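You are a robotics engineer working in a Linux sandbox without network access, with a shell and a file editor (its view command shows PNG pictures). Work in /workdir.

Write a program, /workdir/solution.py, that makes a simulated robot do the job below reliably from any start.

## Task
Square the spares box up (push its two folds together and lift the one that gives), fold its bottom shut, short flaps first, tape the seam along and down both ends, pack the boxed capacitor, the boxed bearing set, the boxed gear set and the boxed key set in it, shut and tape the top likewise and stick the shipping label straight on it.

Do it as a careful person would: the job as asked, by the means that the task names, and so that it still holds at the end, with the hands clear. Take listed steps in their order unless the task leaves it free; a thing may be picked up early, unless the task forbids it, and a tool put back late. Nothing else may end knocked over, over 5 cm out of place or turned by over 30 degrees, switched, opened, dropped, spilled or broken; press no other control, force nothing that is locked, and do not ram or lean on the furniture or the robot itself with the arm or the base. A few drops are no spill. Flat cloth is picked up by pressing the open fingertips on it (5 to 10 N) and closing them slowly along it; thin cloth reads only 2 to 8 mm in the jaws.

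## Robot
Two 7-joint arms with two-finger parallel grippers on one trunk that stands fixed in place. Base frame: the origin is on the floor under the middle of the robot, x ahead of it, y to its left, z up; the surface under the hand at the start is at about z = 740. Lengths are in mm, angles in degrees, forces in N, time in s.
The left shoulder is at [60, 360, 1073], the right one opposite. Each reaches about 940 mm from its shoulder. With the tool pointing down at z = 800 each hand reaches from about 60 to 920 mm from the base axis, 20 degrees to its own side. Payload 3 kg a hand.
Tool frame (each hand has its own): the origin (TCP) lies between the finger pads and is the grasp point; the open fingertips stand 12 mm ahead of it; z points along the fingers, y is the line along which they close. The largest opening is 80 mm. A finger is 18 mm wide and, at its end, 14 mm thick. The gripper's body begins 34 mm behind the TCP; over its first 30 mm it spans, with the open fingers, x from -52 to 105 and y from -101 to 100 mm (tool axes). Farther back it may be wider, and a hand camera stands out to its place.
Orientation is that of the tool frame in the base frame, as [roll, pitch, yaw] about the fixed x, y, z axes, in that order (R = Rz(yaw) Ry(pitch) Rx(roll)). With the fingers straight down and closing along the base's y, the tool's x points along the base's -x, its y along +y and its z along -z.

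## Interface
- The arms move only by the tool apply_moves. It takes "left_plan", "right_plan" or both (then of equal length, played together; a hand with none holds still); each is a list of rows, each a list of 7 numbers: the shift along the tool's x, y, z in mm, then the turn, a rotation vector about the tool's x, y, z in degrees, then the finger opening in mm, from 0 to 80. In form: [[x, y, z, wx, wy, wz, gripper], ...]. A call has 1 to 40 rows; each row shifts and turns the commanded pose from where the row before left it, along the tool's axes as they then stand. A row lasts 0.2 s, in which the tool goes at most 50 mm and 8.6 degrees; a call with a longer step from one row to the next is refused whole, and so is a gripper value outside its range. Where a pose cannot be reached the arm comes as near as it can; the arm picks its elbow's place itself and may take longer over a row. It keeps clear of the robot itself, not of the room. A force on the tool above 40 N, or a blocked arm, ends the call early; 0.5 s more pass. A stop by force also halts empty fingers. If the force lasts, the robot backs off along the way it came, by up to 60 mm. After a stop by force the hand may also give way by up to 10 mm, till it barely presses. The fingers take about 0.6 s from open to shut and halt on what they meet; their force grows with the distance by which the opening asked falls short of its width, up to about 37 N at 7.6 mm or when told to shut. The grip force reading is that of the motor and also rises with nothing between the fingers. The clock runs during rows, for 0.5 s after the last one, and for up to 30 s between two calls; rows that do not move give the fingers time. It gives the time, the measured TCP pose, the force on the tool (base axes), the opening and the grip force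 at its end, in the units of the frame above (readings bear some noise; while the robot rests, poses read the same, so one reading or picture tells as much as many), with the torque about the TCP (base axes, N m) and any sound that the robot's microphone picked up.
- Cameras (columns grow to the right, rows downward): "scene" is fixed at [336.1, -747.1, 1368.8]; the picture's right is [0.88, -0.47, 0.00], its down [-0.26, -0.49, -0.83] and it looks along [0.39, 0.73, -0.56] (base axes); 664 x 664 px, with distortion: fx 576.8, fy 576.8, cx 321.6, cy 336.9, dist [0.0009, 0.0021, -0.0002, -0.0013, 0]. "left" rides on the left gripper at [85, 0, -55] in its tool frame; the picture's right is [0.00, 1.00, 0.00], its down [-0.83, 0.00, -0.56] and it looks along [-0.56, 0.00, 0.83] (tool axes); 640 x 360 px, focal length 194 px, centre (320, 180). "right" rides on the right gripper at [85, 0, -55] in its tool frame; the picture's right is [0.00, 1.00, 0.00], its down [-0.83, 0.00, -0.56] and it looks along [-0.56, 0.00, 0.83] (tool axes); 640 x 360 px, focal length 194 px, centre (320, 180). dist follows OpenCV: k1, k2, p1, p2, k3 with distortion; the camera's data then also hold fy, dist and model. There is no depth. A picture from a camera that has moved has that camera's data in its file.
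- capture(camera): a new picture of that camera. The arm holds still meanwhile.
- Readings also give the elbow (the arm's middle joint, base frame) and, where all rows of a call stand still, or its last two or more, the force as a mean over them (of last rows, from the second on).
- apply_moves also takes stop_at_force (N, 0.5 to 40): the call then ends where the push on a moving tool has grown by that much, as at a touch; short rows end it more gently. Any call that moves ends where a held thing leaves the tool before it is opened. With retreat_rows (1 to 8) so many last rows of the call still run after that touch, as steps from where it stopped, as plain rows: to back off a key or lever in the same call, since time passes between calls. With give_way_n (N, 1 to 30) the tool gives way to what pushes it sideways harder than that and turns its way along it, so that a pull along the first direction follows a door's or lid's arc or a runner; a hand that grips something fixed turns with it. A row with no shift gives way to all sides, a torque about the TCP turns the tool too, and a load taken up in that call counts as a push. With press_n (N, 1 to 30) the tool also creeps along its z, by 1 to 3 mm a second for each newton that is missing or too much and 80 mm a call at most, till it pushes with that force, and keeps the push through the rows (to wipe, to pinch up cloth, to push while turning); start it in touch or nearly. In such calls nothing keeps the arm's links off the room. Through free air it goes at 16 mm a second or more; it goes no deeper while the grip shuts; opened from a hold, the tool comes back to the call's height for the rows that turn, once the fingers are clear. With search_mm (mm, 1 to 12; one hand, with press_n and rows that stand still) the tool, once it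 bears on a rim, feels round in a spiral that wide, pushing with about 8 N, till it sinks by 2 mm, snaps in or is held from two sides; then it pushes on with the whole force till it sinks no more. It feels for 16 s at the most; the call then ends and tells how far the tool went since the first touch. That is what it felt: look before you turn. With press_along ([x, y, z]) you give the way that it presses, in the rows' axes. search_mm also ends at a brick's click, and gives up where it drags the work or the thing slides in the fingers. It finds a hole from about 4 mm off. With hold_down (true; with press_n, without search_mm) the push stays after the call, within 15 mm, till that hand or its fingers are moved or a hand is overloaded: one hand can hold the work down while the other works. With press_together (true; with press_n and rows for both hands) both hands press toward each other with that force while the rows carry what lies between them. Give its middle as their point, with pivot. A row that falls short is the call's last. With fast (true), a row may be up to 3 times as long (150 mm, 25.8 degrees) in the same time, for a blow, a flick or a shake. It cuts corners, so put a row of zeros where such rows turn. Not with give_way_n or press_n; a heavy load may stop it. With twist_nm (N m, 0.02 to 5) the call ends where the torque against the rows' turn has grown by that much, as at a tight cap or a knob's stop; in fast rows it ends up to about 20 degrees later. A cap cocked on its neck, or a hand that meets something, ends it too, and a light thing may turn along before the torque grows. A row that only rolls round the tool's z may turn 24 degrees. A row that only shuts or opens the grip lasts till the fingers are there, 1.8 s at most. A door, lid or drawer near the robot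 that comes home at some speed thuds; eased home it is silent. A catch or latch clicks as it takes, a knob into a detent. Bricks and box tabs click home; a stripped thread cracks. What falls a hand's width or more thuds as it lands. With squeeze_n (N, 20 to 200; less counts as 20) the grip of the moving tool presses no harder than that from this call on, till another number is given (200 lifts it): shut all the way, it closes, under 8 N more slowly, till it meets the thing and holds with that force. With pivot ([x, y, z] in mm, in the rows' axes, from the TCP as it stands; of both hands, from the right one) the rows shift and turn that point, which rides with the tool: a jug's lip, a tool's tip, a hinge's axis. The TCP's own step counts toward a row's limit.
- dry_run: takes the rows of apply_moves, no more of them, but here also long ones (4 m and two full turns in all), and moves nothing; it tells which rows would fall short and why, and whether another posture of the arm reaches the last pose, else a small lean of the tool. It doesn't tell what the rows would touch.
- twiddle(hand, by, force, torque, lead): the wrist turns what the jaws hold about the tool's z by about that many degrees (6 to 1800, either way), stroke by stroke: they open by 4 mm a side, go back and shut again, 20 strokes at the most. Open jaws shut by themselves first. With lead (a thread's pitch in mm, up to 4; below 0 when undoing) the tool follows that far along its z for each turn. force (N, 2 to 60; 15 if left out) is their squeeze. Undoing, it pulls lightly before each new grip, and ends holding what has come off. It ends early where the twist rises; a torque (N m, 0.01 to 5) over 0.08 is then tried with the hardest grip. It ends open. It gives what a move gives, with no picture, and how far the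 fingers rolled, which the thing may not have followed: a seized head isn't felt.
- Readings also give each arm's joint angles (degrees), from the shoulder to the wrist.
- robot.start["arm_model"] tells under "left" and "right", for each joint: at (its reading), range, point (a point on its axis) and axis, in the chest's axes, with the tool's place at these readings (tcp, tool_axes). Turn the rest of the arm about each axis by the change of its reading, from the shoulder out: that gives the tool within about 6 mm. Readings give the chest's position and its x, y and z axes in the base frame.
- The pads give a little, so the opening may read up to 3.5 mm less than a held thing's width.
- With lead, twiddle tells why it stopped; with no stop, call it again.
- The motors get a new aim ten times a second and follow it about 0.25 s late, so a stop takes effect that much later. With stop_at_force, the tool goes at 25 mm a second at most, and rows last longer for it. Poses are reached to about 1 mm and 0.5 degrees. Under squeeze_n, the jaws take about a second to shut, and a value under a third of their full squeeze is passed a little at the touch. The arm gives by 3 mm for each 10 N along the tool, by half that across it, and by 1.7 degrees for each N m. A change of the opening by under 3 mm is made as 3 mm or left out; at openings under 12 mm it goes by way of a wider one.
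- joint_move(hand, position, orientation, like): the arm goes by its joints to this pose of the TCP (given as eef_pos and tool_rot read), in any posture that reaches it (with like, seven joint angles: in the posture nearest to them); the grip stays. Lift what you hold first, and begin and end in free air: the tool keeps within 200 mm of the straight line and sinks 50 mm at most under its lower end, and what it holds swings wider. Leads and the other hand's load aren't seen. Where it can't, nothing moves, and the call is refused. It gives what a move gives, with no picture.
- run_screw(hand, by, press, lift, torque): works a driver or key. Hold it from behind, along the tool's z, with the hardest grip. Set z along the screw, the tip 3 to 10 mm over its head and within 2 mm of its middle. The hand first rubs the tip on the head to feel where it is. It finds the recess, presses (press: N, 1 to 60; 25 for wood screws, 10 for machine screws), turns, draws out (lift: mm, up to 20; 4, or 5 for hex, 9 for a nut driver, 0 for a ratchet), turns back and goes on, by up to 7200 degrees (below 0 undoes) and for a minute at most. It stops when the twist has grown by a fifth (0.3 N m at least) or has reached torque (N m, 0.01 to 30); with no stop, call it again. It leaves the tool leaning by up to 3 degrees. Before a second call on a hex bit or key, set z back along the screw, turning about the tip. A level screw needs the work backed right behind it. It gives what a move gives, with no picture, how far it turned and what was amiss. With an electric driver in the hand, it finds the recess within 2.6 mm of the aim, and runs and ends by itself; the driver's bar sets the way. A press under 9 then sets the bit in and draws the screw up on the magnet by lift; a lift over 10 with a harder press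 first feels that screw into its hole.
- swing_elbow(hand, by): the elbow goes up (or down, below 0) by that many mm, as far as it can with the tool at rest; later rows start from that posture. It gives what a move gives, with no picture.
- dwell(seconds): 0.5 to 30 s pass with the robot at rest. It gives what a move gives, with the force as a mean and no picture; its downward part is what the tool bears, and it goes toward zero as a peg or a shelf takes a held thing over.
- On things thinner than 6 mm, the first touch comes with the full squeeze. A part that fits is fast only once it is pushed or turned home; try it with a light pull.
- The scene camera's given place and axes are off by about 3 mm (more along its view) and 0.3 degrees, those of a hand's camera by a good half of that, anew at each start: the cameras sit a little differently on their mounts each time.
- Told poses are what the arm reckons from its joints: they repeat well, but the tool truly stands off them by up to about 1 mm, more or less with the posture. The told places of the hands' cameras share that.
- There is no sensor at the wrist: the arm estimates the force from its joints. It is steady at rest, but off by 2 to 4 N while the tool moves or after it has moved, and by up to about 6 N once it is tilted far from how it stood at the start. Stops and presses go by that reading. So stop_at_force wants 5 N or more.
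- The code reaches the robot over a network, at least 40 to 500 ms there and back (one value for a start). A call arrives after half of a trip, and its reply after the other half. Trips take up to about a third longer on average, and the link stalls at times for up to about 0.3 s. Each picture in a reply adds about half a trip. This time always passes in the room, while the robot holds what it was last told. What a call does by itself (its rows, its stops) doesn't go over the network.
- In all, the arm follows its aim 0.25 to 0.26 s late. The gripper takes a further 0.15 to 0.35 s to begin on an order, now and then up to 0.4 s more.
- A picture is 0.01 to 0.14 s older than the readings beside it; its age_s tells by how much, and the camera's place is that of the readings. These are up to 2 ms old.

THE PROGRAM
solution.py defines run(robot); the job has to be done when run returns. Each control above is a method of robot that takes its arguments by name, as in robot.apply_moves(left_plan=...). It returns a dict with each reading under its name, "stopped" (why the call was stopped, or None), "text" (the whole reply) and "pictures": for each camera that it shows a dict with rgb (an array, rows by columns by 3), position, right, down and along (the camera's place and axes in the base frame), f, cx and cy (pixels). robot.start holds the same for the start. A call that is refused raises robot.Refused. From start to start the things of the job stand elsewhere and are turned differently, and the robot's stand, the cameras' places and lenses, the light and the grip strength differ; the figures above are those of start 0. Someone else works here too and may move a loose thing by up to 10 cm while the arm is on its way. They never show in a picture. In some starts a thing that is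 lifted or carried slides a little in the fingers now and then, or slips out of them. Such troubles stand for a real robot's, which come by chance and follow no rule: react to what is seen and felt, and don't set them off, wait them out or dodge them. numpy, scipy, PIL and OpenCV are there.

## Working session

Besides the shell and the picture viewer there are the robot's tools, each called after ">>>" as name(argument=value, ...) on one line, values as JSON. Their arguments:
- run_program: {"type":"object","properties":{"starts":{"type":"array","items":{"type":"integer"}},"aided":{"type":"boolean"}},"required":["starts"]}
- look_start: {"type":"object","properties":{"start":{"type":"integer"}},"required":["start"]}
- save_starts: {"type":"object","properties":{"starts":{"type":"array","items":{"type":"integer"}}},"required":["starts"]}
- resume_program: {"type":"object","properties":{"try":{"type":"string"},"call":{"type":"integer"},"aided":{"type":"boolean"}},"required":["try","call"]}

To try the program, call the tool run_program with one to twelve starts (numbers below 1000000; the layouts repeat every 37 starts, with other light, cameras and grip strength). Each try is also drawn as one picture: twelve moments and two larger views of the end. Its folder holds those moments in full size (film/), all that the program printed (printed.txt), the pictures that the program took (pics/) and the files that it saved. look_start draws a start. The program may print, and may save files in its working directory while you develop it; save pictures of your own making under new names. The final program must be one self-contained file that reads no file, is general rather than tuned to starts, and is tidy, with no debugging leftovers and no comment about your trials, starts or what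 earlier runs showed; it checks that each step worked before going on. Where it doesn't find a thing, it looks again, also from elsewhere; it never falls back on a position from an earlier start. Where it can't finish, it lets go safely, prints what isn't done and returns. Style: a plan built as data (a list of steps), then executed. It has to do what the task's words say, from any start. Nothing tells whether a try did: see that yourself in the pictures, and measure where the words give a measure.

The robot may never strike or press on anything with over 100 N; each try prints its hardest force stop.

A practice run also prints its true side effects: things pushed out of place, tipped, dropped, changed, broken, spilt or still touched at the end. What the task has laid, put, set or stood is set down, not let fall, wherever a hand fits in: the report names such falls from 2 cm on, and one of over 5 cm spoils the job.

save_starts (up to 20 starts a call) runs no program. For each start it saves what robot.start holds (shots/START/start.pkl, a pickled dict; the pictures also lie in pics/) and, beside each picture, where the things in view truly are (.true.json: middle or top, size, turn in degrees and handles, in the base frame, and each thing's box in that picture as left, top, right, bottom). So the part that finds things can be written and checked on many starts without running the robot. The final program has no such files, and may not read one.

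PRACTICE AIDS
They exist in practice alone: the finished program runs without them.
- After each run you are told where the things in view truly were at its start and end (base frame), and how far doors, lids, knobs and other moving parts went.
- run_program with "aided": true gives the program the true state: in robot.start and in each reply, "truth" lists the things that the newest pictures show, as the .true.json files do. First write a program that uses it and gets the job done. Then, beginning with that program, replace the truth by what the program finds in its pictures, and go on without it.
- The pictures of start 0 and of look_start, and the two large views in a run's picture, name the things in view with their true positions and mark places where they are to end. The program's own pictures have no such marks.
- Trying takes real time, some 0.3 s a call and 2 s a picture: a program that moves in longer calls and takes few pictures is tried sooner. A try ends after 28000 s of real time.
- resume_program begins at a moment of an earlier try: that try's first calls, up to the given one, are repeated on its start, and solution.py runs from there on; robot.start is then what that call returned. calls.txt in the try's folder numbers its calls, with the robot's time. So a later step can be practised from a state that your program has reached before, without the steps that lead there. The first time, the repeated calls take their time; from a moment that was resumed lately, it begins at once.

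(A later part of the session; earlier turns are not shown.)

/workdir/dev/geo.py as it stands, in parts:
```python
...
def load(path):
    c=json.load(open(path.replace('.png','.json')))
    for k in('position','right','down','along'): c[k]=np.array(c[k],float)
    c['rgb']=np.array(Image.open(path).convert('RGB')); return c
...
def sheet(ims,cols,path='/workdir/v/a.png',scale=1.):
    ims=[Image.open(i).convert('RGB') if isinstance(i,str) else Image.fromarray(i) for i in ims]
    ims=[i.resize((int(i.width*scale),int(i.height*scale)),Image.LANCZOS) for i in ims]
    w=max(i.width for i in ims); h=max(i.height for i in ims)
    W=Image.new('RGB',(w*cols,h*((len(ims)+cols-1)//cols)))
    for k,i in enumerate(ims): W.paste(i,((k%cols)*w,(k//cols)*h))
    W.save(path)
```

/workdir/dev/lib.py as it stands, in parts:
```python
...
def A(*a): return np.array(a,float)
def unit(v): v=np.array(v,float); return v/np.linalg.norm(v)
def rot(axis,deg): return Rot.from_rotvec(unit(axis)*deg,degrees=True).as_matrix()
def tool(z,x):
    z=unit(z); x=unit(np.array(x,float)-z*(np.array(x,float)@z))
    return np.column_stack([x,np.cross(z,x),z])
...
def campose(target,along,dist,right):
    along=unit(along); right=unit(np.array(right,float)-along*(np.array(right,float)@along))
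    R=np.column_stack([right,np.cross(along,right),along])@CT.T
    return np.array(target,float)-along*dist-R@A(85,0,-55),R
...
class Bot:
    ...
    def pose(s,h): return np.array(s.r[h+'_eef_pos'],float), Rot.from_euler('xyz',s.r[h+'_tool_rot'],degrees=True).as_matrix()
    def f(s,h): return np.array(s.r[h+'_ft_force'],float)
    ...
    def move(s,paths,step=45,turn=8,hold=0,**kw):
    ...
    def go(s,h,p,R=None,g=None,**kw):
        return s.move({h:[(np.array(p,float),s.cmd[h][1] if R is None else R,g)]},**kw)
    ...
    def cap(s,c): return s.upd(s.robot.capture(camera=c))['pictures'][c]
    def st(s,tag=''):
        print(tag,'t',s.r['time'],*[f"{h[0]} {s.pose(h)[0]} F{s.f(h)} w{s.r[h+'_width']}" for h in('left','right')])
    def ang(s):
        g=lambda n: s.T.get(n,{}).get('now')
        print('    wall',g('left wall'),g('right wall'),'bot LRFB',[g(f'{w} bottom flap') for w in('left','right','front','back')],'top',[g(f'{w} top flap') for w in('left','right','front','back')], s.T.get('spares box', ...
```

>>> resume_program(try="017_start4", call=8, aided=true)

```text
start 4: the program ran to its end; ended at 57 s after 44 calls; force stops 0; side effects: order gun is still touched; picture: runs/019_start4/film.png
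truly, at the start (base frame, mm): spares box middle [537.0, 22.0, 742.0], turned -87.0 degrees; boxed capacitor middle [654.0, 286.0, 767.0], turned 37.0 degrees; spares box inside top [492.0, 19.0, 818.0], turned -87.0 degrees; boxed bearing set middle [736.0, 347.0, 766.0], turned 42.0 degrees; boxed gear set middle [589.0, 368.0, 769.0], turned 32.0 degrees; boxed key set middle [665.0, 437.0, 765.0], turned 48.0 degrees; shipping label middle [817.0, -300.0, 815.0], turned -72.0 degrees; spares box back bottom flap middle [456.0, -133.0, 751.0], turned to 0.0 degrees (shut 90.0, open 0.0); spares box back wall middle [545.0, -128.0, 751.0], turned to 178.0 degrees (shut 90.0, open 0.0); spares box front bottom flap middle [448.0, 17.0, 742.0], turned to 0.0 degrees (shut 90.0, open 0.0); spares box left bottom flap middle [450.0, 52.0, 748.0], turned to 0.0 degrees (shut 90.0, open 0.0); spares box left wall middle [535.0, 57.0, 748.0], turned to 2.0 degrees (shut 90.0, open 0.0); spares box right bottom flap middle [462.0, -168.0, 744.0], turned to -0.0 degrees (shut 90.0, open 0.0); spares box right wall middle [547.0, -163.0, 744.0], turned to 2.0 degrees (shut 90.0, open 0.0); spares box back top flap middle [633.0, -123.0, 751.0], turned to 0.0 degrees (shut 90.0, open 0.0); spares box front top flap middle [626.0, 26.0, 742.0], turned to 0.0 degrees (shut 90.0, open 0.0)
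truly, at the end (base frame, mm): spares box middle [537.0, 22.0, 742.0], turned -87.0 degrees; boxed capacitor middle [654.0, 286.0, 767.0], turned 37.0 degrees; spares box inside top [492.0, 19.0, 818.0], turned -87.0 degrees; boxed bearing set middle [736.0, 347.0, 766.0], turned 42.0 degrees; boxed gear set middle [589.0, 368.0, 769.0], turned 32.0 degrees; boxed key set middle [665.0, 437.0, 765.0], turned 48.0 degrees; shipping label middle [817.0, -300.0, 815.0], turned -72.0 degrees; red tape gun middle [621.0, -413.0, 925.0], turned 1.0 degrees; spares box right wall middle [547.0, -163.0, 744.0], turned to 2.0 degrees (shut 90.0, open 0.0); spares box right top flap middle [631.0, -159.0, 744.0], turned to -0.0 degrees (shut 90.0, open 0.0); label feeder middle [842.0, -292.0, 777.0], turned -72.0 degrees; spares box right bottom flap middle [462.0, -168.0, 744.0], turned to -0.0 degrees (shut 90.0, open 0.0); spares box back wall middle [545.0, -128.0, 751.0], turned to 178.0 degrees (shut 90.0, open 0.0); spares box back top flap middle [633.0, -123.0, 751.0], turned to 0.0 degrees (shut 90.0, open 0.0); spares box back bottom flap middle [456.0, -133.0, 751.0], turned to 0.0 degrees (shut 90.0, open 0.0); picking board middle [658.0, 360.0, 746.0], turned 40.0 degrees
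truly, parts that move: spares box back bottom flap turns from 90 (shut) to 0 (open) degrees: 0 at the start, 0 to 0 on the way, 0 at the end; spares box back wall turns from 90 (shut) to 0 (open) degrees: 178 at the start, 178 to 178 on the way, 178 at the end; spares box front bottom flap turns from 90 (shut) to 0 (open) degrees: 0 at the start, 0 to 0 on the way, 0 at the end; spares box left bottom flap turns from 90 (shut) to 0 (open) degrees: 0 at the start, 0 to 0 on the way, 0 at the end; spares box left wall turns from 90 (shut) to 0 (open) degrees: 2 at the start, 2 to 2 on the way, 2 at the end; spares box right bottom flap turns from 90 (shut) to 0 (open) degrees: -0 at the start, -0 to -0 on the way, -0 at the end; spares box right wall turns from 90 (shut) to 0 (open) degrees: 2 at the start, 2 to 2 on the way, 2 at the end; spares box back top flap turns from 90 (shut) to 0 (open) degrees: 0 at the start, 0 to 0 on the way, 0 at the end
.1  866.9] F [-0.8  0.2 -4.3] M [200.  70.  30.] w 22.0 31.0 [-36.4  18.1  -1.3] [57.6  0.1 -0.9]
t 18.7 [ 594.8 -432.   887.3] F [ 0.   0.7 -5.8] M [-160.  260.  150.] w 22.0 31.4 [-36.2  18.   -1.9] [57.8 -0.  -1.5]
t 21.0 [ 584.9 -413.   907.2] F [ 0.3  0.9 -4.3] M [-90. 300. 140.] w 22.0 30.8 [-36.1  18.   -2. ] [57.9  1.  -1.6]
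5 22.9 [ 585.  -412.1  907.3] F [-1.8  2.6 -4.8] M [-340.  230.   70.] w 22.0 31.2 [-36.1  18.1  -1.2] [57.   0.5 -1.7]
10 24.8 [ 585.2 -411.8  907.1] F [-0.4  0.3 -6.2] M [-90. 260. -50.] w 22.0 31.0 [-35.8  17.2  -0.8] [57.2 -0.  -1. ]
15 26.8 [ 585.1 -411.9  907.4] F [-0.8  0.7 -4.9] M [180. 390. -80.] w 22.0 30.7 [-35.9  17.7  -0.8] [57.1  0.4 -1.9]
20 28.8 [ 585.1 -412.4  907.3] F [ 0.1  0.9 -4.7] M [-80. 420.  40.] w 22.0 30.5 [-36.   17.6  -0.8] [57.1  0.2 -1.7]
25 30.8 [ 585.  -411.9  907.1] F [-1.1  1.6 -3.9] M [-130.  200. -160.] w 22.0 31.3 [-36.1  18.   -1.4] [57.  -0.3 -1.2]
30 32.7 [ 585.  -411.8  907.7] F [-1.6  1.  -4.3] M [-130.  270. -180.] w 22.0 30.7 [-36.   18.   -1.3] [57.   0.4 -1.5]
35 34.6 [ 585.1 -411.8  907.7] F [-2.5  1.1 -5. ] M [ -70.  290. -150.] w 22.0 31.6 [-35.9  17.7  -1.3] [57.1  0.7 -1.1]
40 36.6 [ 585.  -411.7  907.3] F [-1.2  1.5 -4.6] M [230. 450. -10.] w 22.0 30.9 [-36.1  17.7  -1.5] [57.  -0.2 -1.5]
45 38.5 [ 585.1 -412.   907.6] F [-1.6  1.9 -4.1] M [ -50.  360. -200.] w 22.0 31.1 [-35.9  17.9  -1.2] [57.1  0.4 -1.4]
50 40.5 [ 585.2 -412.   908. ] F [-1.9  4.2 -5.6] M [  40.  300. -200.] w 22.0 30.7 [-35.9  17.6  -0.8] [57.2  0.4 -1.1]
55 42.4 [ 584.6 -412.6  907.2] F [-4.4  3.4 -5.6] M [  80.  170. -330.] w 22.0 31.1 [-35.5  17.4  -0.6] [57.6  0.2 -1.7]
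60 44.3 [ 585.6 -412.1  907.3] F [-2.3  3.1 -4.3] M [  20.  350. -160.] w 22.0 30.7 [-36.4  17.6  -1. ] [57.6  0.3 -1. ]
65 46.3 [ 585.  -412.6  907.5] F [-3.8  2.1 -6.9] M [ 190.  270. -580.] w 22.0 30.7 [-36.1  17.5  -1.2] [58.   0.2 -1.3]
70 48.2 [ 584.8 -412.6  907.1] F [-3.5  3.8 -6. ] M [ 120.  560. -450.] w 22.0 30.6 [-36.3  17.6  -0.6] [57.8  0.7 -1.4]
75 50.1 [ 585.3 -412.2  907.6] F [-1.4  2.4 -5.6] M [ 200.  430. -430.] w 22.0 31.0 [-35.8  17.7  -0.6] [57.3  0.2 -1.6]
80 52.2 [ 585.3 -412.5  907.2] F [-3.9  2.2 -6.2] M [ 130.  540. -650.] w 22.0 30.4 [-35.8  17.8  -0.9] [57.3 -0.2 -1.2]
85 54.2 [ 585.3 -412.1  907.2] F [-3.7  3.  -7.7] M [ 280.  390. -660.] w 22.0 30.9 [-35.8  17.6  -0.7] [57.3 -0.  -1.5]
90 56.2 [ 585.2 -412.3  906.3] F [-3.3  2.9 -5.4] M [ 230.  620. -330.] w 22.0 30.8 [-35.9  17.6  -0.9] [57.2  0.9 -1.3]
```

```bash
cd /workdir; head -3 runs/019_start4/printed.txt; tail -2 runs/019_start4/calls.txt
cat > solution.py <<'E'
import sys; sys.path.insert(0,'/workdir/dev')
from lib import *
def run(robot):
    b=Bot(robot)
    def rep(tag,c='left'):
        b.cap(c); g=b.T['red tape gun']; p,R=b.pose('right')
        print(tag,b.r['time'],p,'F',b.f('right'),'w',b.r['right_width'],(A(*g['centre'])-p)@R,(A(*g['handles'][0])-p)@R)
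        return b.r['right_width']<5
    GA=-36
    def gun(roller,phi):
        a=X*np.cos(np.radians(phi))-Z*np.sin(np.radians(phi)); bb=np.cross(-Y,a)
        return roller-a*(142-GA)+bb*34,tool(Y,-a)
    pl,RL=campose(A(570,-60,790),unit(A(0,-1,-.75)),200,-X)
    b.move({'right':[gun(A(630,-60,830),80)],'left':[(pl+Z*30,RL)]},hold=3,turn=6); b.go('left',pl); rep('over'); print(b.r['right_joint angles'])
    b.go('right',*gun(A(630,-60,775),80),step=20,hold=2); rep('near')
    b.go('right',*gun(A(630,-60,745),80),step=2,stop_at_force=6); rep('touch')
    p,R=b.pose('right')
    for k in range(1,5):
        b.go('right',p-X*k*15,R,step=5,hold=2); rep(k)
    print([n for n in b.T if 'tape' in n])
E
```

```text
t 14.0 [ 614.7 -472.6  847.2] F [-0.5 -0.3 -4.2] M [-80. 290. 200.] w 22.0 30.9 [-36.3  17.5  -2. ] [57.7  0.7 -1.6]
t 16.4 [ 604.6 -452.1  866.9] F [-0.8  0.2 -4.3] M [200.  70.  30.] w 22.0 31.0 [-36.4  18.1  -1.3] [57.6  0.1 -0.9]
t 18.7 [ 594.8 -432.   887.3] F [ 0.   0.7 -5.8] M [-160.  260.  150.] w 22.0 31.4 [-36.2  18.   -1.9] [57.8 -0.  -1.5]
51 56.2 s apply_moves
52 56.4 s capture
```

>>> resume_program(try="019_start4", call=52, aided=true)

```text
start 4: the program ran to its end; ended at 77 s after 15 calls; force stops 0; side effects: order gun is still touched; picture: runs/020_start4/film.png
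truly, at the start (base frame, mm): spares box middle [537.0, 22.0, 742.0], turned -87.0 degrees; boxed capacitor middle [654.0, 286.0, 767.0], turned 37.0 degrees; spares box inside top [492.0, 19.0, 818.0], turned -87.0 degrees; boxed bearing set middle [736.0, 347.0, 766.0], turned 42.0 degrees; boxed gear set middle [589.0, 368.0, 769.0], turned 32.0 degrees; boxed key set middle [665.0, 437.0, 765.0], turned 48.0 degrees; shipping label middle [817.0, -300.0, 815.0], turned -72.0 degrees; spares box back bottom flap middle [456.0, -133.0, 751.0], turned to 0.0 degrees (shut 90.0, open 0.0); spares box back wall middle [545.0, -128.0, 751.0], turned to 178.0 degrees (shut 90.0, open 0.0); spares box front bottom flap middle [448.0, 17.0, 742.0], turned to 0.0 degrees (shut 90.0, open 0.0); spares box left bottom flap middle [450.0, 52.0, 748.0], turned to 0.0 degrees (shut 90.0, open 0.0); spares box left wall middle [535.0, 57.0, 748.0], turned to 2.0 degrees (shut 90.0, open 0.0); spares box right bottom flap middle [462.0, -168.0, 744.0], turned to -0.0 degrees (shut 90.0, open 0.0); spares box right wall middle [547.0, -163.0, 744.0], turned to 2.0 degrees (shut 90.0, open 0.0); spares box back top flap middle [633.0, -123.0, 751.0], turned to 0.0 degrees (shut 90.0, open 0.0); spares box front top flap middle [626.0, 26.0, 742.0], turned to 0.0 degrees (shut 90.0, open 0.0)
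truly, at the end (base frame, mm): boxed capacitor middle [654.0, 286.0, 767.0], turned 37.0 degrees; spares box inside top [492.0, 19.0, 818.0], turned -87.0 degrees; boxed bearing set middle [736.0, 347.0, 766.0], turned 42.0 degrees; boxed gear set middle [589.0, 368.0, 769.0], turned 32.0 degrees; shipping label middle [817.0, -300.0, 815.0], turned -72.0 degrees; red tape gun middle [598.0, -61.0, 913.0], turned 0.0 degrees; spares box left wall middle [535.0, 57.0, 748.0], turned to 2.0 degrees (shut 90.0, open 0.0); spares box left top flap middle [620.0, 61.0, 748.0], turned to 0.0 degrees (shut 90.0, open 0.0); spares box front top flap middle [626.0, 26.0, 742.0], turned to 0.0 degrees (shut 90.0, open 0.0); spares box left bottom flap middle [450.0, 52.0, 748.0], turned to 0.0 degrees (shut 90.0, open 0.0); spares box front bottom flap middle [448.0, 17.0, 742.0], turned to 0.0 degrees (shut 90.0, open 0.0); spares box back wall middle [545.0, -128.0, 751.0], turned to 178.0 degrees (shut 90.0, open 0.0); spares box back top flap middle [633.0, -123.0, 751.0], turned to 0.5 degrees (shut 90.0, open 0.0); spares box back bottom flap middle [456.0, -133.0, 751.0], turned to 0.0 degrees (shut 90.0, open 0.0); spares box right wall middle [547.0, -163.0, 744.0], turned to 2.0 degrees (shut 90.0, open 0.0); spares box right top flap middle [631.0, -159.0, 744.0], turned to -0.1 degrees (shut 90.0, open 0.0)
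truly, parts that move: spares box back bottom flap turns from 90 (shut) to 0 (open) degrees: 0 at the start, 0 to 0 on the way, 0 at the end; spares box back wall turns from 90 (shut) to 0 (open) degrees: 178 at the start, 178 to 178 on the way, 178 at the end; spares box front bottom flap turns from 90 (shut) to 0 (open) degrees: 0 at the start, 0 to 0 on the way, 0 at the end; spares box left bottom flap turns from 90 (shut) to 0 (open) degrees: 0 at the start, 0 to 0 on the way, 0 at the end; spares box left wall turns from 90 (shut) to 0 (open) degrees: 2 at the start, 2 to 2 on the way, 2 at the end; spares box right bottom flap turns from 90 (shut) to 0 (open) degrees: -0 at the start, -0 to -0 on the way, -0 at the end; spares box right wall turns from 90 (shut) to 0 (open) degrees: 2 at the start, 2 to 2 on the way, 2 at the end; spares box back top flap turns from 90 (shut) to 0 (open) degrees: 0 at the start, 0 to 0.5 on the way, 0.5 at the end
over 62.9 [ 633.7  -60.4 1010.7] F [-2.6  2.3 -6.6] w 22.0 [-36.3  17.2  -1.5] [57.1  0.3 -1.7]
[-1.2, 27.1, 12.8, 113.3, 94.2, 78.9, 29.2]
near 65.0 [633.7 -60.5 955.7] F [-3.3  0.9 -6.5] w 22.0 [-36.3  17.2  -0.4] [57.1  0.3 -0.6]
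  >> stopped in row 8 (right hand): the force on the tool changed by as much as was asked; the commanded pose now lies on the row's line, as far along as the tool got
touch 67.7 [633.8 -60.2 944.8] F [-3.4  2.2 -5.1] w 22.0 [-35.4  17.3  -0.7] [58.   0.4 -0.9]
1 69.8 [619.3 -60.3 945. ] F [-1.4  2.2 -4.4] w 22.0 [-35.5  16.7  -0.6] [57.9 -0.1 -0.8]
2 72.0 [604.4 -60.1 945.2] F [-1.2  4.  -2.2] w 22.0 [-35.9  17.5  -0.8] [57.7 -0.2 -1.1]
3 74.1 [589.8 -59.8 945.2] F [-3.7  2.4 -1.7] w 22.0 [-35.8  17.1  -1.1] [57.6  0.4 -1.4]
4 76.3 [574.7 -59.8 945.1] F [-2.7  2.7 -1.7] w 22.0 [-35.7  17.2  -1.1] [57.9 -0.5 -1.4]
['red tape gun']
```

```bash
cd /workdir; python3 -c "
import sys,glob; sys.path.insert(0,'dev')
from geo import *
f=sorted(glob.glob('runs/020_start4/pics/*_left.png'))[-7:]
sheet([f[0],f[2],f[4],f[6]],2,scale=1.3)
"; tail -1 runs/020_start4/calls.txt
```

```text
67 76.5 s capture
```

View /workdir/v/a.png

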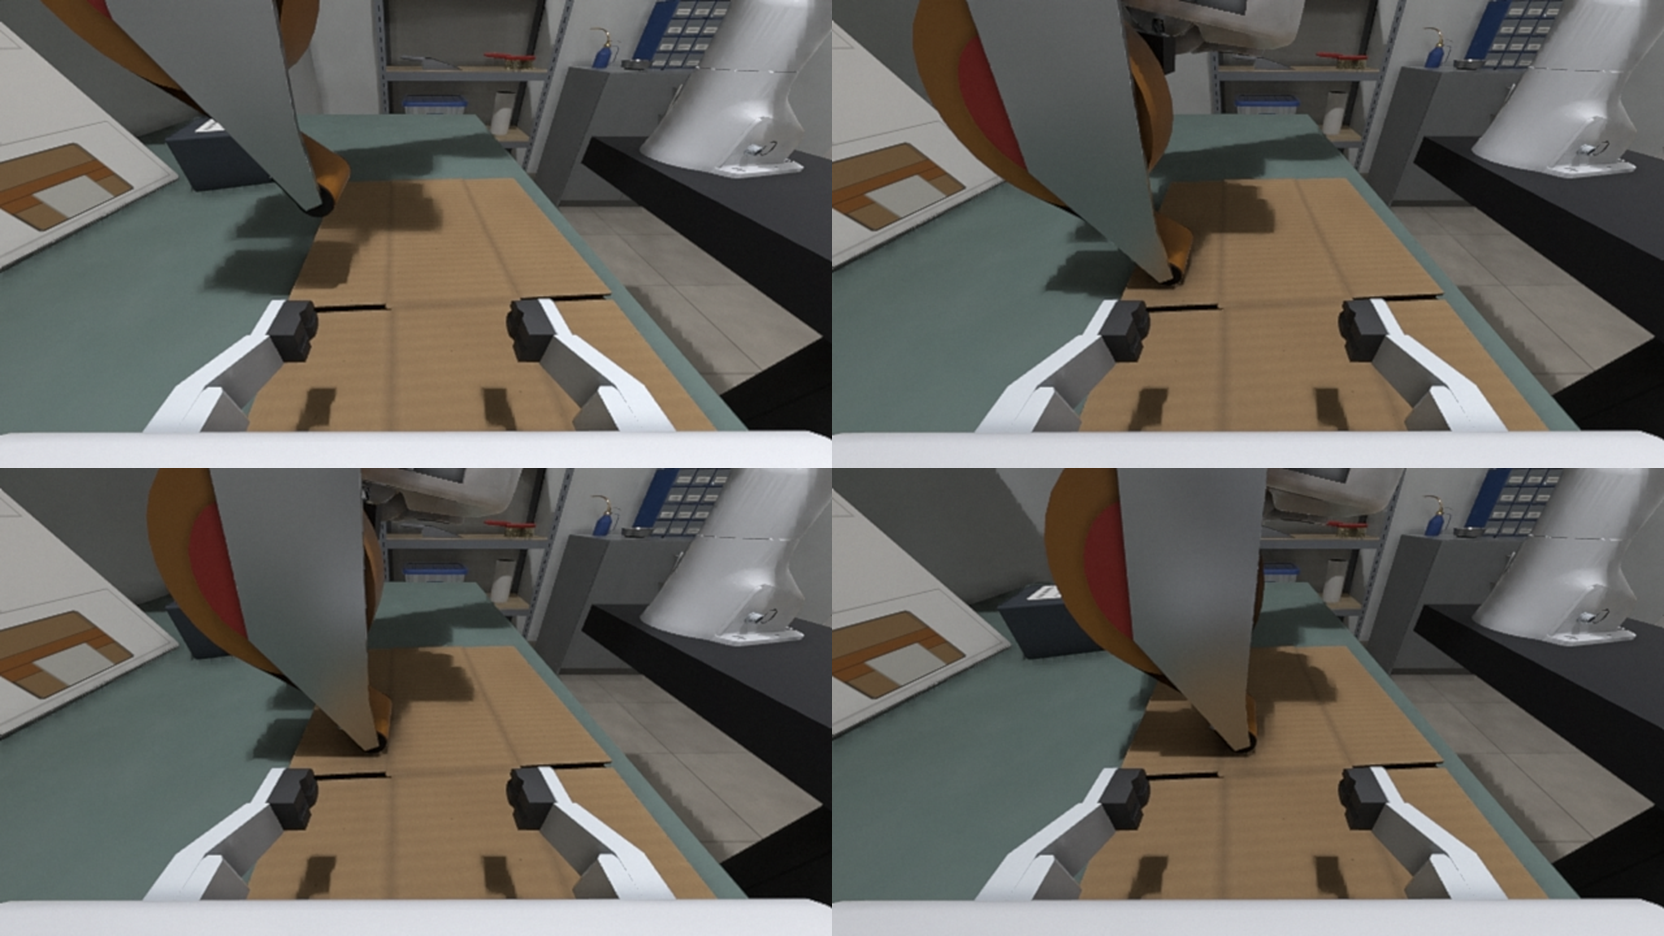

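```bash
cd /workdir; cat > solution.py <<'E'
import sys; sys.path.insert(0,'/workdir/dev')
from lib import *
def run(robot):
    b=Bot(robot)
    def rep(tag,c='left'):
        b.cap(c); g=b.T['red tape gun']; p,R=b.pose('right')
        print(tag,b.r['time'],p,'F',b.f('right'),'w',b.r['right_width'],(A(*g['centre'])-p)@R,(A(*g['handles'][0])-p)@R)
        return b.r['right_width']<5
    GA=-36
    def gun(roller,phi):
        a=X*np.cos(np.radians(phi))-Z*np.sin(np.radians(phi)); bb=np.cross(-Y,a)
        return roller-a*(142-GA)+bb*34,tool(Y,-a)
    b.go('right',*gun(A(571,-60,761.5),80),step=2,hold=3); rep('press')
    b.go('right',*gun(A(540,-60,761.5),80),step=5,hold=3); rep('drag')
    b.go('right',*gun(A(540,-60,790),80),step=5,hold=3); rep('up')
    b.go('right',*gun(A(630,-60,790),45),step=15,hold=3); rep('45')
    b.go('right',*gun(A(630,-60,760),45),step=4,hold=3); rep('press')
    b.go('right',*gun(A(600,-60,760),45),step=4,hold=3); rep('drag')
    b.go('right',*gun(A(560,-60,760),45),step=4,hold=3); rep('drag')
    b.go('right',*gun(A(550,-60,790),45),step=4,hold=3); rep('up')
    print([n for n in b.T if 'tape' in n])
E
```

```text
(no output)
```

>>> resume_program(try="020_start4", call=67, aided=true)

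```text
start 4: the program ran to its end; ended at 101 s after 16 calls; force stops 0; side effects: order gun is still touched; picture: runs/021_start4/film.png
truly, at the start (base frame, mm): spares box middle [537.0, 22.0, 742.0], turned -87.0 degrees; boxed capacitor middle [654.0, 286.0, 767.0], turned 37.0 degrees; spares box inside top [492.0, 19.0, 818.0], turned -87.0 degrees; boxed bearing set middle [736.0, 347.0, 766.0], turned 42.0 degrees; boxed gear set middle [589.0, 368.0, 769.0], turned 32.0 degrees; boxed key set middle [665.0, 437.0, 765.0], turned 48.0 degrees; shipping label middle [817.0, -300.0, 815.0], turned -72.0 degrees; spares box back bottom flap middle [456.0, -133.0, 751.0], turned to 0.0 degrees (shut 90.0, open 0.0); spares box back wall middle [545.0, -128.0, 751.0], turned to 178.0 degrees (shut 90.0, open 0.0); spares box front bottom flap middle [448.0, 17.0, 742.0], turned to 0.0 degrees (shut 90.0, open 0.0); spares box left bottom flap middle [450.0, 52.0, 748.0], turned to 0.0 degrees (shut 90.0, open 0.0); spares box left wall middle [535.0, 57.0, 748.0], turned to 2.0 degrees (shut 90.0, open 0.0); spares box right bottom flap middle [462.0, -168.0, 744.0], turned to -0.0 degrees (shut 90.0, open 0.0); spares box right wall middle [547.0, -163.0, 744.0], turned to 2.0 degrees (shut 90.0, open 0.0); spares box back top flap middle [633.0, -123.0, 751.0], turned to 0.0 degrees (shut 90.0, open 0.0); spares box front top flap middle [626.0, 26.0, 742.0], turned to 0.0 degrees (shut 90.0, open 0.0)
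truly, at the end (base frame, mm): boxed capacitor middle [654.0, 286.0, 767.0], turned 37.0 degrees; spares box inside top [492.0, 19.0, 818.0], turned -87.0 degrees; boxed bearing set middle [736.0, 347.0, 766.0], turned 42.0 degrees; shipping label middle [817.0, -300.0, 815.0], turned -72.0 degrees; red tape gun middle [485.0, -61.0, 926.0], turned 0.0 degrees; spares box left wall middle [535.0, 57.0, 748.0], turned to 2.0 degrees (shut 90.0, open 0.0); spares box left top flap middle [620.0, 61.0, 748.0], turned to 0.0 degrees (shut 90.0, open 0.0); spares box front top flap middle [625.0, 26.0, 742.0], turned to 0.0 degrees (shut 90.0, open 0.0); spares box left bottom flap middle [450.0, 52.0, 748.0], turned to 0.0 degrees (shut 90.0, open 0.0); spares box front bottom flap middle [448.0, 17.0, 742.0], turned to 0.0 degrees (shut 90.0, open 0.0); spares box back wall middle [545.0, -128.0, 751.0], turned to 178.0 degrees (shut 90.0, open 0.0); spares box back top flap middle [633.0, -123.0, 751.0], turned to 0.5 degrees (shut 90.0, open 0.0); spares box back bottom flap middle [456.0, -133.0, 751.0], turned to 0.0 degrees (shut 90.0, open 0.0); spares box right bottom flap middle [462.0, -168.0, 744.0], turned to -0.0 degrees (shut 90.0, open 0.0); spares box right wall middle [547.0, -163.0, 744.0], turned to 2.0 degrees (shut 90.0, open 0.0); spares box right top flap middle [631.0, -159.0, 744.0], turned to -0.1 degrees (shut 90.0, open 0.0)
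truly, parts that move: spares box back bottom flap turns from 90 (shut) to 0 (open) degrees: 0 at the start, 0 to 0 on the way, 0 at the end; spares box back wall turns from 90 (shut) to 0 (open) degrees: 178 at the start, 178 to 178 on the way, 178 at the end; spares box front bottom flap turns from 90 (shut) to 0 (open) degrees: 0 at the start, 0 to 0 on the way, 0 at the end; spares box left bottom flap turns from 90 (shut) to 0 (open) degrees: 0 at the start, 0 to 0 on the way, 0 at the end; spares box left wall turns from 90 (shut) to 0 (open) degrees: 2 at the start, 2 to 2 on the way, 2 at the end; spares box right bottom flap turns from 90 (shut) to 0 (open) degrees: -0 at the start, -0 to -0 on the way, -0 at the end; spares box right wall turns from 90 (shut) to 0 (open) degrees: 2 at the start, 2 to 2 on the way, 2 at the end; spares box back top flap turns from 90 (shut) to 0 (open) degrees: 0 at the start, 0 to 0.5 on the way, 0.5 at the end
press 78.4 [573.5 -60.2 945.1] F [-1.6  3.4  3.8] w 22.0 [-35.7  17.6  -0.7] [57.9 -0.5 -0.8]
drag 81.5 [542.6 -60.2 945.2] F [-2.2  3.2  3.4] w 22.0 [-35.8  17.4  -0.7] [57.8 -0.5 -0.9]
up 84.5 [542.  -60.1 971.6] F [-2.7  2.  -4.9] w 22.0 [-36.   17.2  -0.9] [57.3 -0.5 -0.8]
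45 87.2 [527.  -60.1 940. ] F [-2.1  1.9 -5.8] w 22.0 [-35.9  16.5  -0.8] [58.  -0.4 -1. ]
press 90.6 [527.2 -59.9 911.8] F [-4.1  3.1  0.9] w 22.0 [-36.   17.2  -1. ] [57.6  0.1 -1.2]
drag 93.9 [497.4 -60.4 910.9] F [-1.3  1.7  1.3] w 22.0 [-35.4  17.4  -0.3] [58.4 -0.4 -0.9]
drag 97.7 [457.2 -59.7 911.2] F [-0.9  2.9  2.7] w 22.0 [-35.7  17.5  -1.1] [58.  -0.7 -1.5]
up 101.0 [448.  -59.9 940.2] F [-2.2  1.2 -6.1] w 22.0 [-35.4  17.1  -1. ] [57.1  0.2 -1.2]
['red tape gun']
```

```bash
cd /workdir; python3 -c "
import sys,glob; sys.path.insert(0,'dev')
from geo import *
f=sorted(glob.glob('runs/021_start4/pics/*_left.png'))[-8:]
sheet([load(x)['rgb'][90:270,180:440] for x in f],4,scale=1.7)
"
```

```text
(no output)
```

View /workdir/v/a.png

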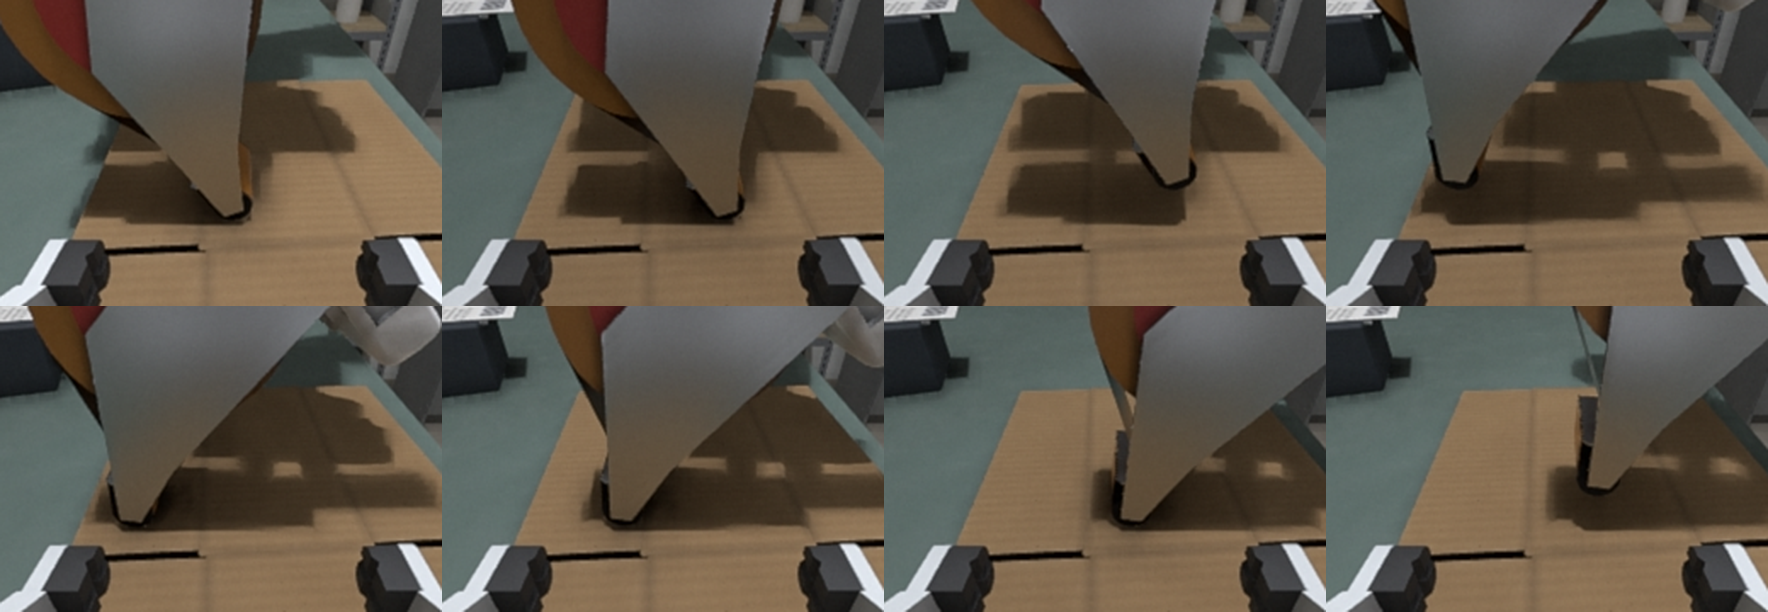

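```bash
cd /workdir
cat >> dev/lib.py <<'E'
def boxframe(b):
    """centre (at mid height) and u, for a standing box; from truth"""
    t=b.T['spares box']; a=np.radians(t['yaw']); u=A(np.cos(a),np.sin(a),0)
    c=A(*t['centre']); ins=A(*b.T['inside']['top']); v=np.cross(Z,u); v*=np.sign(v@(ins-c))
    return c+v*76.75,u,v
E
cat > solution.py <<'E'
import sys; sys.path.insert(0,'/workdir/dev')
from lib import *
def run(robot):
    b=Bot(robot)
    def rep(tag,c='left'): b.st(tag); b.cap(c); b.ang()
    b.move({'left':[(A(545,200,1100),tool(-Z,Y),80)]})
    b.cap('left')
    c,u,v=boxframe(b); S={'left':-1,'right':1}
    def tip(h,s,z):
        d=u*S[h]; zz=unit(-d*1.1-Z); return c+d*(110-s)+Z*(47+z)-zz*12,tool(zz,-v),0
    def arc(f,h,a0,a1,r,w): return [f(h,r*np.sin(np.radians(t))-w*np.cos(np.radians(t)),r*np.cos(np.radians(t))+w*np.sin(np.radians(t))) for t in np.linspace(a0,a1,int(abs(a1-a0)/10)+2)]
    b.move({h:[(b.cmd[h][0]+Z*30+u*S[h]*80,tool(-Z,-v),0),tip(h,-60,110),tip(h,-25,45)] for h in S})
    b.move({h:arc(tip,h,-10,116,42,10) for h in S},step=10,hold=2); rep('short')
    robot.dwell(seconds=15)
    b.move({h:[tip(h,20,40),tip(h,-10,110)] for h in S}); rep('back')
    def pinch(h,ang,z,g):
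        Q=rot(Z,ang); return c+Q@(u*S[h]*85-v*S[h]*76.75)+Z*(127.5+z),Q@tool(-Z,u*S[h]),g
    b.move({h:[pinch(h,0,70,40)] for h in S}); rep('above')
    b.move({h:[pinch(h,0,-5,40)] for h in S},step=20); b.move({h:[pinch(h,0,-5,0)] for h in S},hold=5); rep('pinch')
    b.move({h:[pinch(h,a,-5,0) for a in range(5,91,5)] for h in S}); rep('turned')
    b.move({h:[pinch(h,90,-5,40)] for h in S},hold=4); b.move({h:[pinch(h,90,70,40)] for h in S}); rep('free')
    c,u,v=boxframe(b); print(c,u,v)
    def tipl(h,s,z):
        d=-v*S[h]; zz=-d*np.sin(.7)-Z*np.cos(.7); return c+d*(75-s)+Z*(50.5+z)-zz*12,tool(zz,d),50
    b.move({h:[tipl(h,-70,130),tipl(h,-25,50)] for h in S}); rep('at')
    for a0,a1 in((-10,10),(10,20),(20,40),(40,70),(70,90)):
        r=b.move({h:arc(tipl,h,a0,a1,48,9) for h in S},step=5,hold=2); rep(a1)
        if r['stopped']: return
    b.move({h:[tipl(h,20,50),tipl(h,-30,130)] for h in S}); rep('free')
E
```

```text
(no output)
```

>>> resume_program(try="013_start4", call=60, aided=true)

```text
start 4: the program ran to its end; ended at 185 s after 26 calls; force stops 1, the hardest at 45 N; side effects: order box back bottom is still touched; order box front bottom is still touched; picture: runs/022_start4/film.png
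truly, at the start (base frame, mm): spares box middle [537.0, 22.0, 742.0], turned -87.0 degrees; boxed capacitor middle [654.0, 286.0, 767.0], turned 37.0 degrees; spares box inside top [492.0, 19.0, 818.0], turned -87.0 degrees; boxed bearing set middle [736.0, 347.0, 766.0], turned 42.0 degrees; boxed gear set middle [589.0, 368.0, 769.0], turned 32.0 degrees; boxed key set middle [665.0, 437.0, 765.0], turned 48.0 degrees; shipping label middle [817.0, -300.0, 815.0], turned -72.0 degrees; spares box back bottom flap middle [456.0, -133.0, 751.0], turned to 0.0 degrees (shut 90.0, open 0.0); spares box back wall middle [545.0, -128.0, 751.0], turned to 178.0 degrees (shut 90.0, open 0.0); spares box front bottom flap middle [448.0, 17.0, 742.0], turned to 0.0 degrees (shut 90.0, open 0.0); spares box left bottom flap middle [450.0, 52.0, 748.0], turned to 0.0 degrees (shut 90.0, open 0.0); spares box left wall middle [535.0, 57.0, 748.0], turned to 2.0 degrees (shut 90.0, open 0.0); spares box right bottom flap middle [462.0, -168.0, 744.0], turned to -0.0 degrees (shut 90.0, open 0.0); spares box right wall middle [547.0, -163.0, 744.0], turned to 2.0 degrees (shut 90.0, open 0.0); spares box back top flap middle [633.0, -123.0, 751.0], turned to 0.0 degrees (shut 90.0, open 0.0); spares box front top flap middle [626.0, 26.0, 742.0], turned to 0.0 degrees (shut 90.0, open 0.0)
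truly, at the end (base frame, mm): spares box middle [547.0, -112.0, 866.0], turned 1.0 degrees; shipping label middle [817.0, -300.0, 815.0], turned -72.0 degrees; spares box front bottom flap middle [547.0, -107.0, 955.0], turned to 7.3 degrees (shut 90.0, open 0.0); spares box back bottom flap middle [545.0, 37.0, 955.0], turned to 7.4 degrees (shut 90.0, open 0.0); spares box back wall middle [545.0, 42.0, 866.0], turned to 90.1 degrees (shut 90.0, open 0.0); spares box left bottom flap middle [470.0, -36.0, 927.0], turned to 69.2 degrees (shut 90.0, open 0.0); spares box left wall middle [434.0, -37.0, 866.0], turned to 89.9 degrees (shut 90.0, open 0.0); spares box front top flap middle [547.0, -111.0, 778.0], turned to 0.3 degrees (shut 90.0, open 0.0); spares box back top flap middle [545.0, 42.0, 778.0], turned to 0.3 degrees (shut 90.0, open 0.0); spares box right top flap middle [658.0, -33.0, 782.0], turned to 0.2 degrees (shut 90.0, open 0.0); spares box left top flap middle [433.0, -37.0, 782.0], turned to -1.3 degrees (shut 90.0, open 0.0); label feeder middle [842.0, -292.0, 777.0], turned -72.0 degrees; picking board middle [658.0, 360.0, 746.0], turned 40.0 degrees; red tape gun middle [661.0, -474.0, 769.0], turned 0.0 degrees
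truly, parts that move: spares box back bottom flap turns from 90 (shut) to 0 (open) degrees: 0 at the start, -1 to 7.7 on the way, 7.4 at the end; spares box back wall turns from 90 (shut) to 0 (open) degrees: 178 at the start, 87.7 to 178 on the way, 90.1 at the end; spares box front bottom flap turns from 90 (shut) to 0 (open) degrees: 0 at the start, 0 to 7.7 on the way, 7.3 at the end; spares box left bottom flap turns from 90 (shut) to 0 (open) degrees: 0 at the start, -1.5 to 115.7 on the way, 69.2 at the end; spares box left wall turns from 90 (shut) to 0 (open) degrees: 2 at the start, 2 to 92.3 on the way, 89.9 at the end; spares box right bottom flap turns from 90 (shut) to 0 (open) degrees: -0 at the start, -1.5 to 115.2 on the way, 69 at the end; spares box right wall turns from 90 (shut) to 0 (open) degrees: 2 at the start, 2 to 92.3 on the way, 89.9 at the end; spares box back top flap turns from 90 (shut) to 0 (open) degrees: 0 at the start, 0 to 1 on the way, 0.3 at the end
2.2 916.9] F[ 2.1  1.8 11.2] w0.0 r [ 547.2 -113.3  916.6] F[-4.9  0.1 10.7] w0.0
    wall 90.2 90.2 bot LRFB [115.6, 115.1, 0.2, -0.5] top [-1.3, 0.2, 0.7, 1.0] [470.0, -37.0, 866.0] -90.0 90
back t 155.6 l [ 543.    93.2 1030.7] F[-0.1 -1.6 -1.4] w0.0 r [ 547.4 -164.2 1030.4] F[-3.1  1.7 -0.6] w0.0
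    wall 90.0 90.0 bot LRFB [69.2, 68.9, 0.2, -0.5] top [-1.3, 0.2, 1.3, 0.5] [468.0, -37.0, 866.0] -89.0 90
above t 159.3 l [ 620.2   50.9 1063.8] F[ 0.9 -1.2  1.8] w39.9 r [ 470.1 -121.5 1062.9] F[ 1.2  1.4 -0.9] w39.9
    wall 90.0 90.0 bot LRFB [69.2, 68.9, 0.2, -0.5] top [-1.3, 0.2, 1.3, 0.5] [468.0, -37.0, 866.0] -89.0 90
pinch t 164.1 l [620.7  51.2 987.9] F[ 0.6 -1.6  0.7] w2.8 r [ 469.9 -122.2  987.8] F[0.3 1.1 0.7] w2.8
    wall 89.8 89.8 bot LRFB [69.2, 68.9, 0.2, -0.2] top [-1.3, 0.2, 1.3, 0.5] [468.0, -37.0, 866.0] -89.0 90
turned t 168.9 l [458.8  39.7 988. ] F[0.2 0.8 0.7] w2.8 r [ 632.1 -111.8  987.8] F[-0.6 -0.5 -0.9] w2.8
    wall 89.6 89.6 bot LRFB [69.2, 68.9, 0.0, -0.1] top [-1.3, 0.2, -0.0, 0.3] [547.0, -112.0, 866.0] 1.0 90
free t 172.8 l [ 458.6   40.5 1063.2] F[2.4 0.  0.5] w39.9 r [ 632.6 -111.  1062.1] F[-0.8  0.9 -2.1] w39.9
    wall 89.5 89.5 bot LRFB [69.2, 68.9, 0.0, -0.1] top [-1.3, 0.2, -0.0, 0.3] [547.0, -112.0, 866.0] 1.0 90
[545.7 -35.3 866. ] [1. 0. 0.] [-0.  1.  0.]
at t 177.2 l [544.2  73.1 975.3] F[ 0.8 -0.8 -0.2] w50.0 r [ 548.3 -143.2  975. ] F[-3.   1.5  0.1] w49.7
    wall 89.5 89.5 bot LRFB [69.2, 68.9, 0.0, -0.1] top [-1.3, 0.2, -0.0, 0.3] [547.0, -112.0, 866.0] 1.0 90
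10 t 180.3 l [544.9  51.3 974.4] F[ 0.4  5.5 -0.2] w50.0 r [ 548.8 -121.3  973.5] F[-1.2 -4.2  0. ] w49.7
    wall 89.9 89.9 bot LRFB [69.2, 68.9, 7.4, 7.4] top [-1.3, 0.2, 0.1, 0.3] [547.0, -112.0, 866.0] 1.0 90
20 t 182.5 l [547.6  50.7 975.7] F[ 0.2 21.8  2.1] w50.0 r [ 550.7 -120.5  975. ] F[  0.2 -22.7   2.9] w49.7
    wall 89.9 89.9 bot LRFB [69.3, 69.1, 7.7, 7.7] top [-1.3, 0.2, 0.1, 0.3] [547.0, -112.0, 866.0] 1.0 90
  OFF left [ 6.  27.7  7.1] 0.8 [21.7, 8.2, 4.9, 128.2, 59.7, 39.7, -109.1]
  OFF right [  7.2 -27.5   5.1] 1.2 [7.7, 5.6, 10.6, 131.3, 55.8, 45.1, -114.4]
  >> stopped in row 6 (right hand): the force on the tool passed its limit at 45 N (the readings are from after the stop); the commanded pose is now the measured one
40 t 184.7 l [550.6  51.2 975.3] F[ 0.8  3.8 -0.4] w50.0 r [ 553.9 -121.5  973.3] F[-1.  -2.5 -0.6] w49.7
    wall 89.9 89.9 bot LRFB [69.2, 69.0, 7.3, 7.4] top [-1.3, 0.2, 0.3, 0.3] [547.0, -112.0, 866.0] 1.0 90
```

```bash
cd /workdir
sed -n 72,80p runs/022_start4/calls.txt
cat > solution.py <<'E'
import sys; sys.path.insert(0,'/workdir/dev')
from lib import *
def run(robot):
    b=Bot(robot)
    def rep(tag,c='left'): b.st(tag); b.cap(c); b.ang()
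    b.cap('left')
    c,u,v=boxframe(b); S={'left':-1,'right':1}
    def tipl(h,s,z,al=55,g=50):
        al=np.radians(al); d=-v*S[h]; zz=-d*np.sin(al)-Z*np.cos(al); return c+d*(75-s)+Z*(50.5+z)-zz*12,tool(zz,d),g
    def arc(f,h,a0,a1,r,w): return [f(h,r*np.sin(np.radians(t))-w*np.cos(np.radians(t)),r*np.cos(np.radians(t))+w*np.sin(np.radians(t))) for t in np.linspace(a0,a1,int(abs(a1-a0)/10)+2)]
    b.move({'left':[tipl('left',27,110,0,80)],'right':[tipl('right',-70,130)]})
    b.move({'left':[tipl('left',27,40,0,80)],'right':[tipl('right',-25,60)]}); rep('at')
    b.move({'left':[tipl('left',27,-20,0,80)]},step=8,hold=2); rep('down')
    b.move({'left':[tipl('left',27,-40,0,80)]},step=2,stop_at_force=15); rep('pressed')
    for a0,a1 in((-10,15),(15,40),(40,65),(65,85)):
        r=b.move({'right':arc(tipl,'right',a0,a1,58,9)},step=6,hold=2); rep(a1)
        if r['stopped']: return
    b.move({'left':[tipl('left',27,110,0,80),tipl('left',-60,130),tipl('left',-25,60)]},step=25); rep('left out')
    for a0,a1 in((-10,30),(30,65),(65,88)):
        r=b.move({'left':arc(tipl,'left',a0,a1,50,9)},step=6,hold=2); rep(a1)
        if r['stopped']: return
    b.move({h:[tipl(h,10,50),tipl(h,-30,130)] for h in S}); rep('free')
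E
```

```text
72 164.1 s apply_moves
73 164.4 s capture
74 168.9 s apply_moves
75 169.2 s capture
76 171.6 s apply_moves
77 172.8 s apply_moves
78 173.1 s capture
79 177.2 s apply_moves
80 177.4 s capture
```

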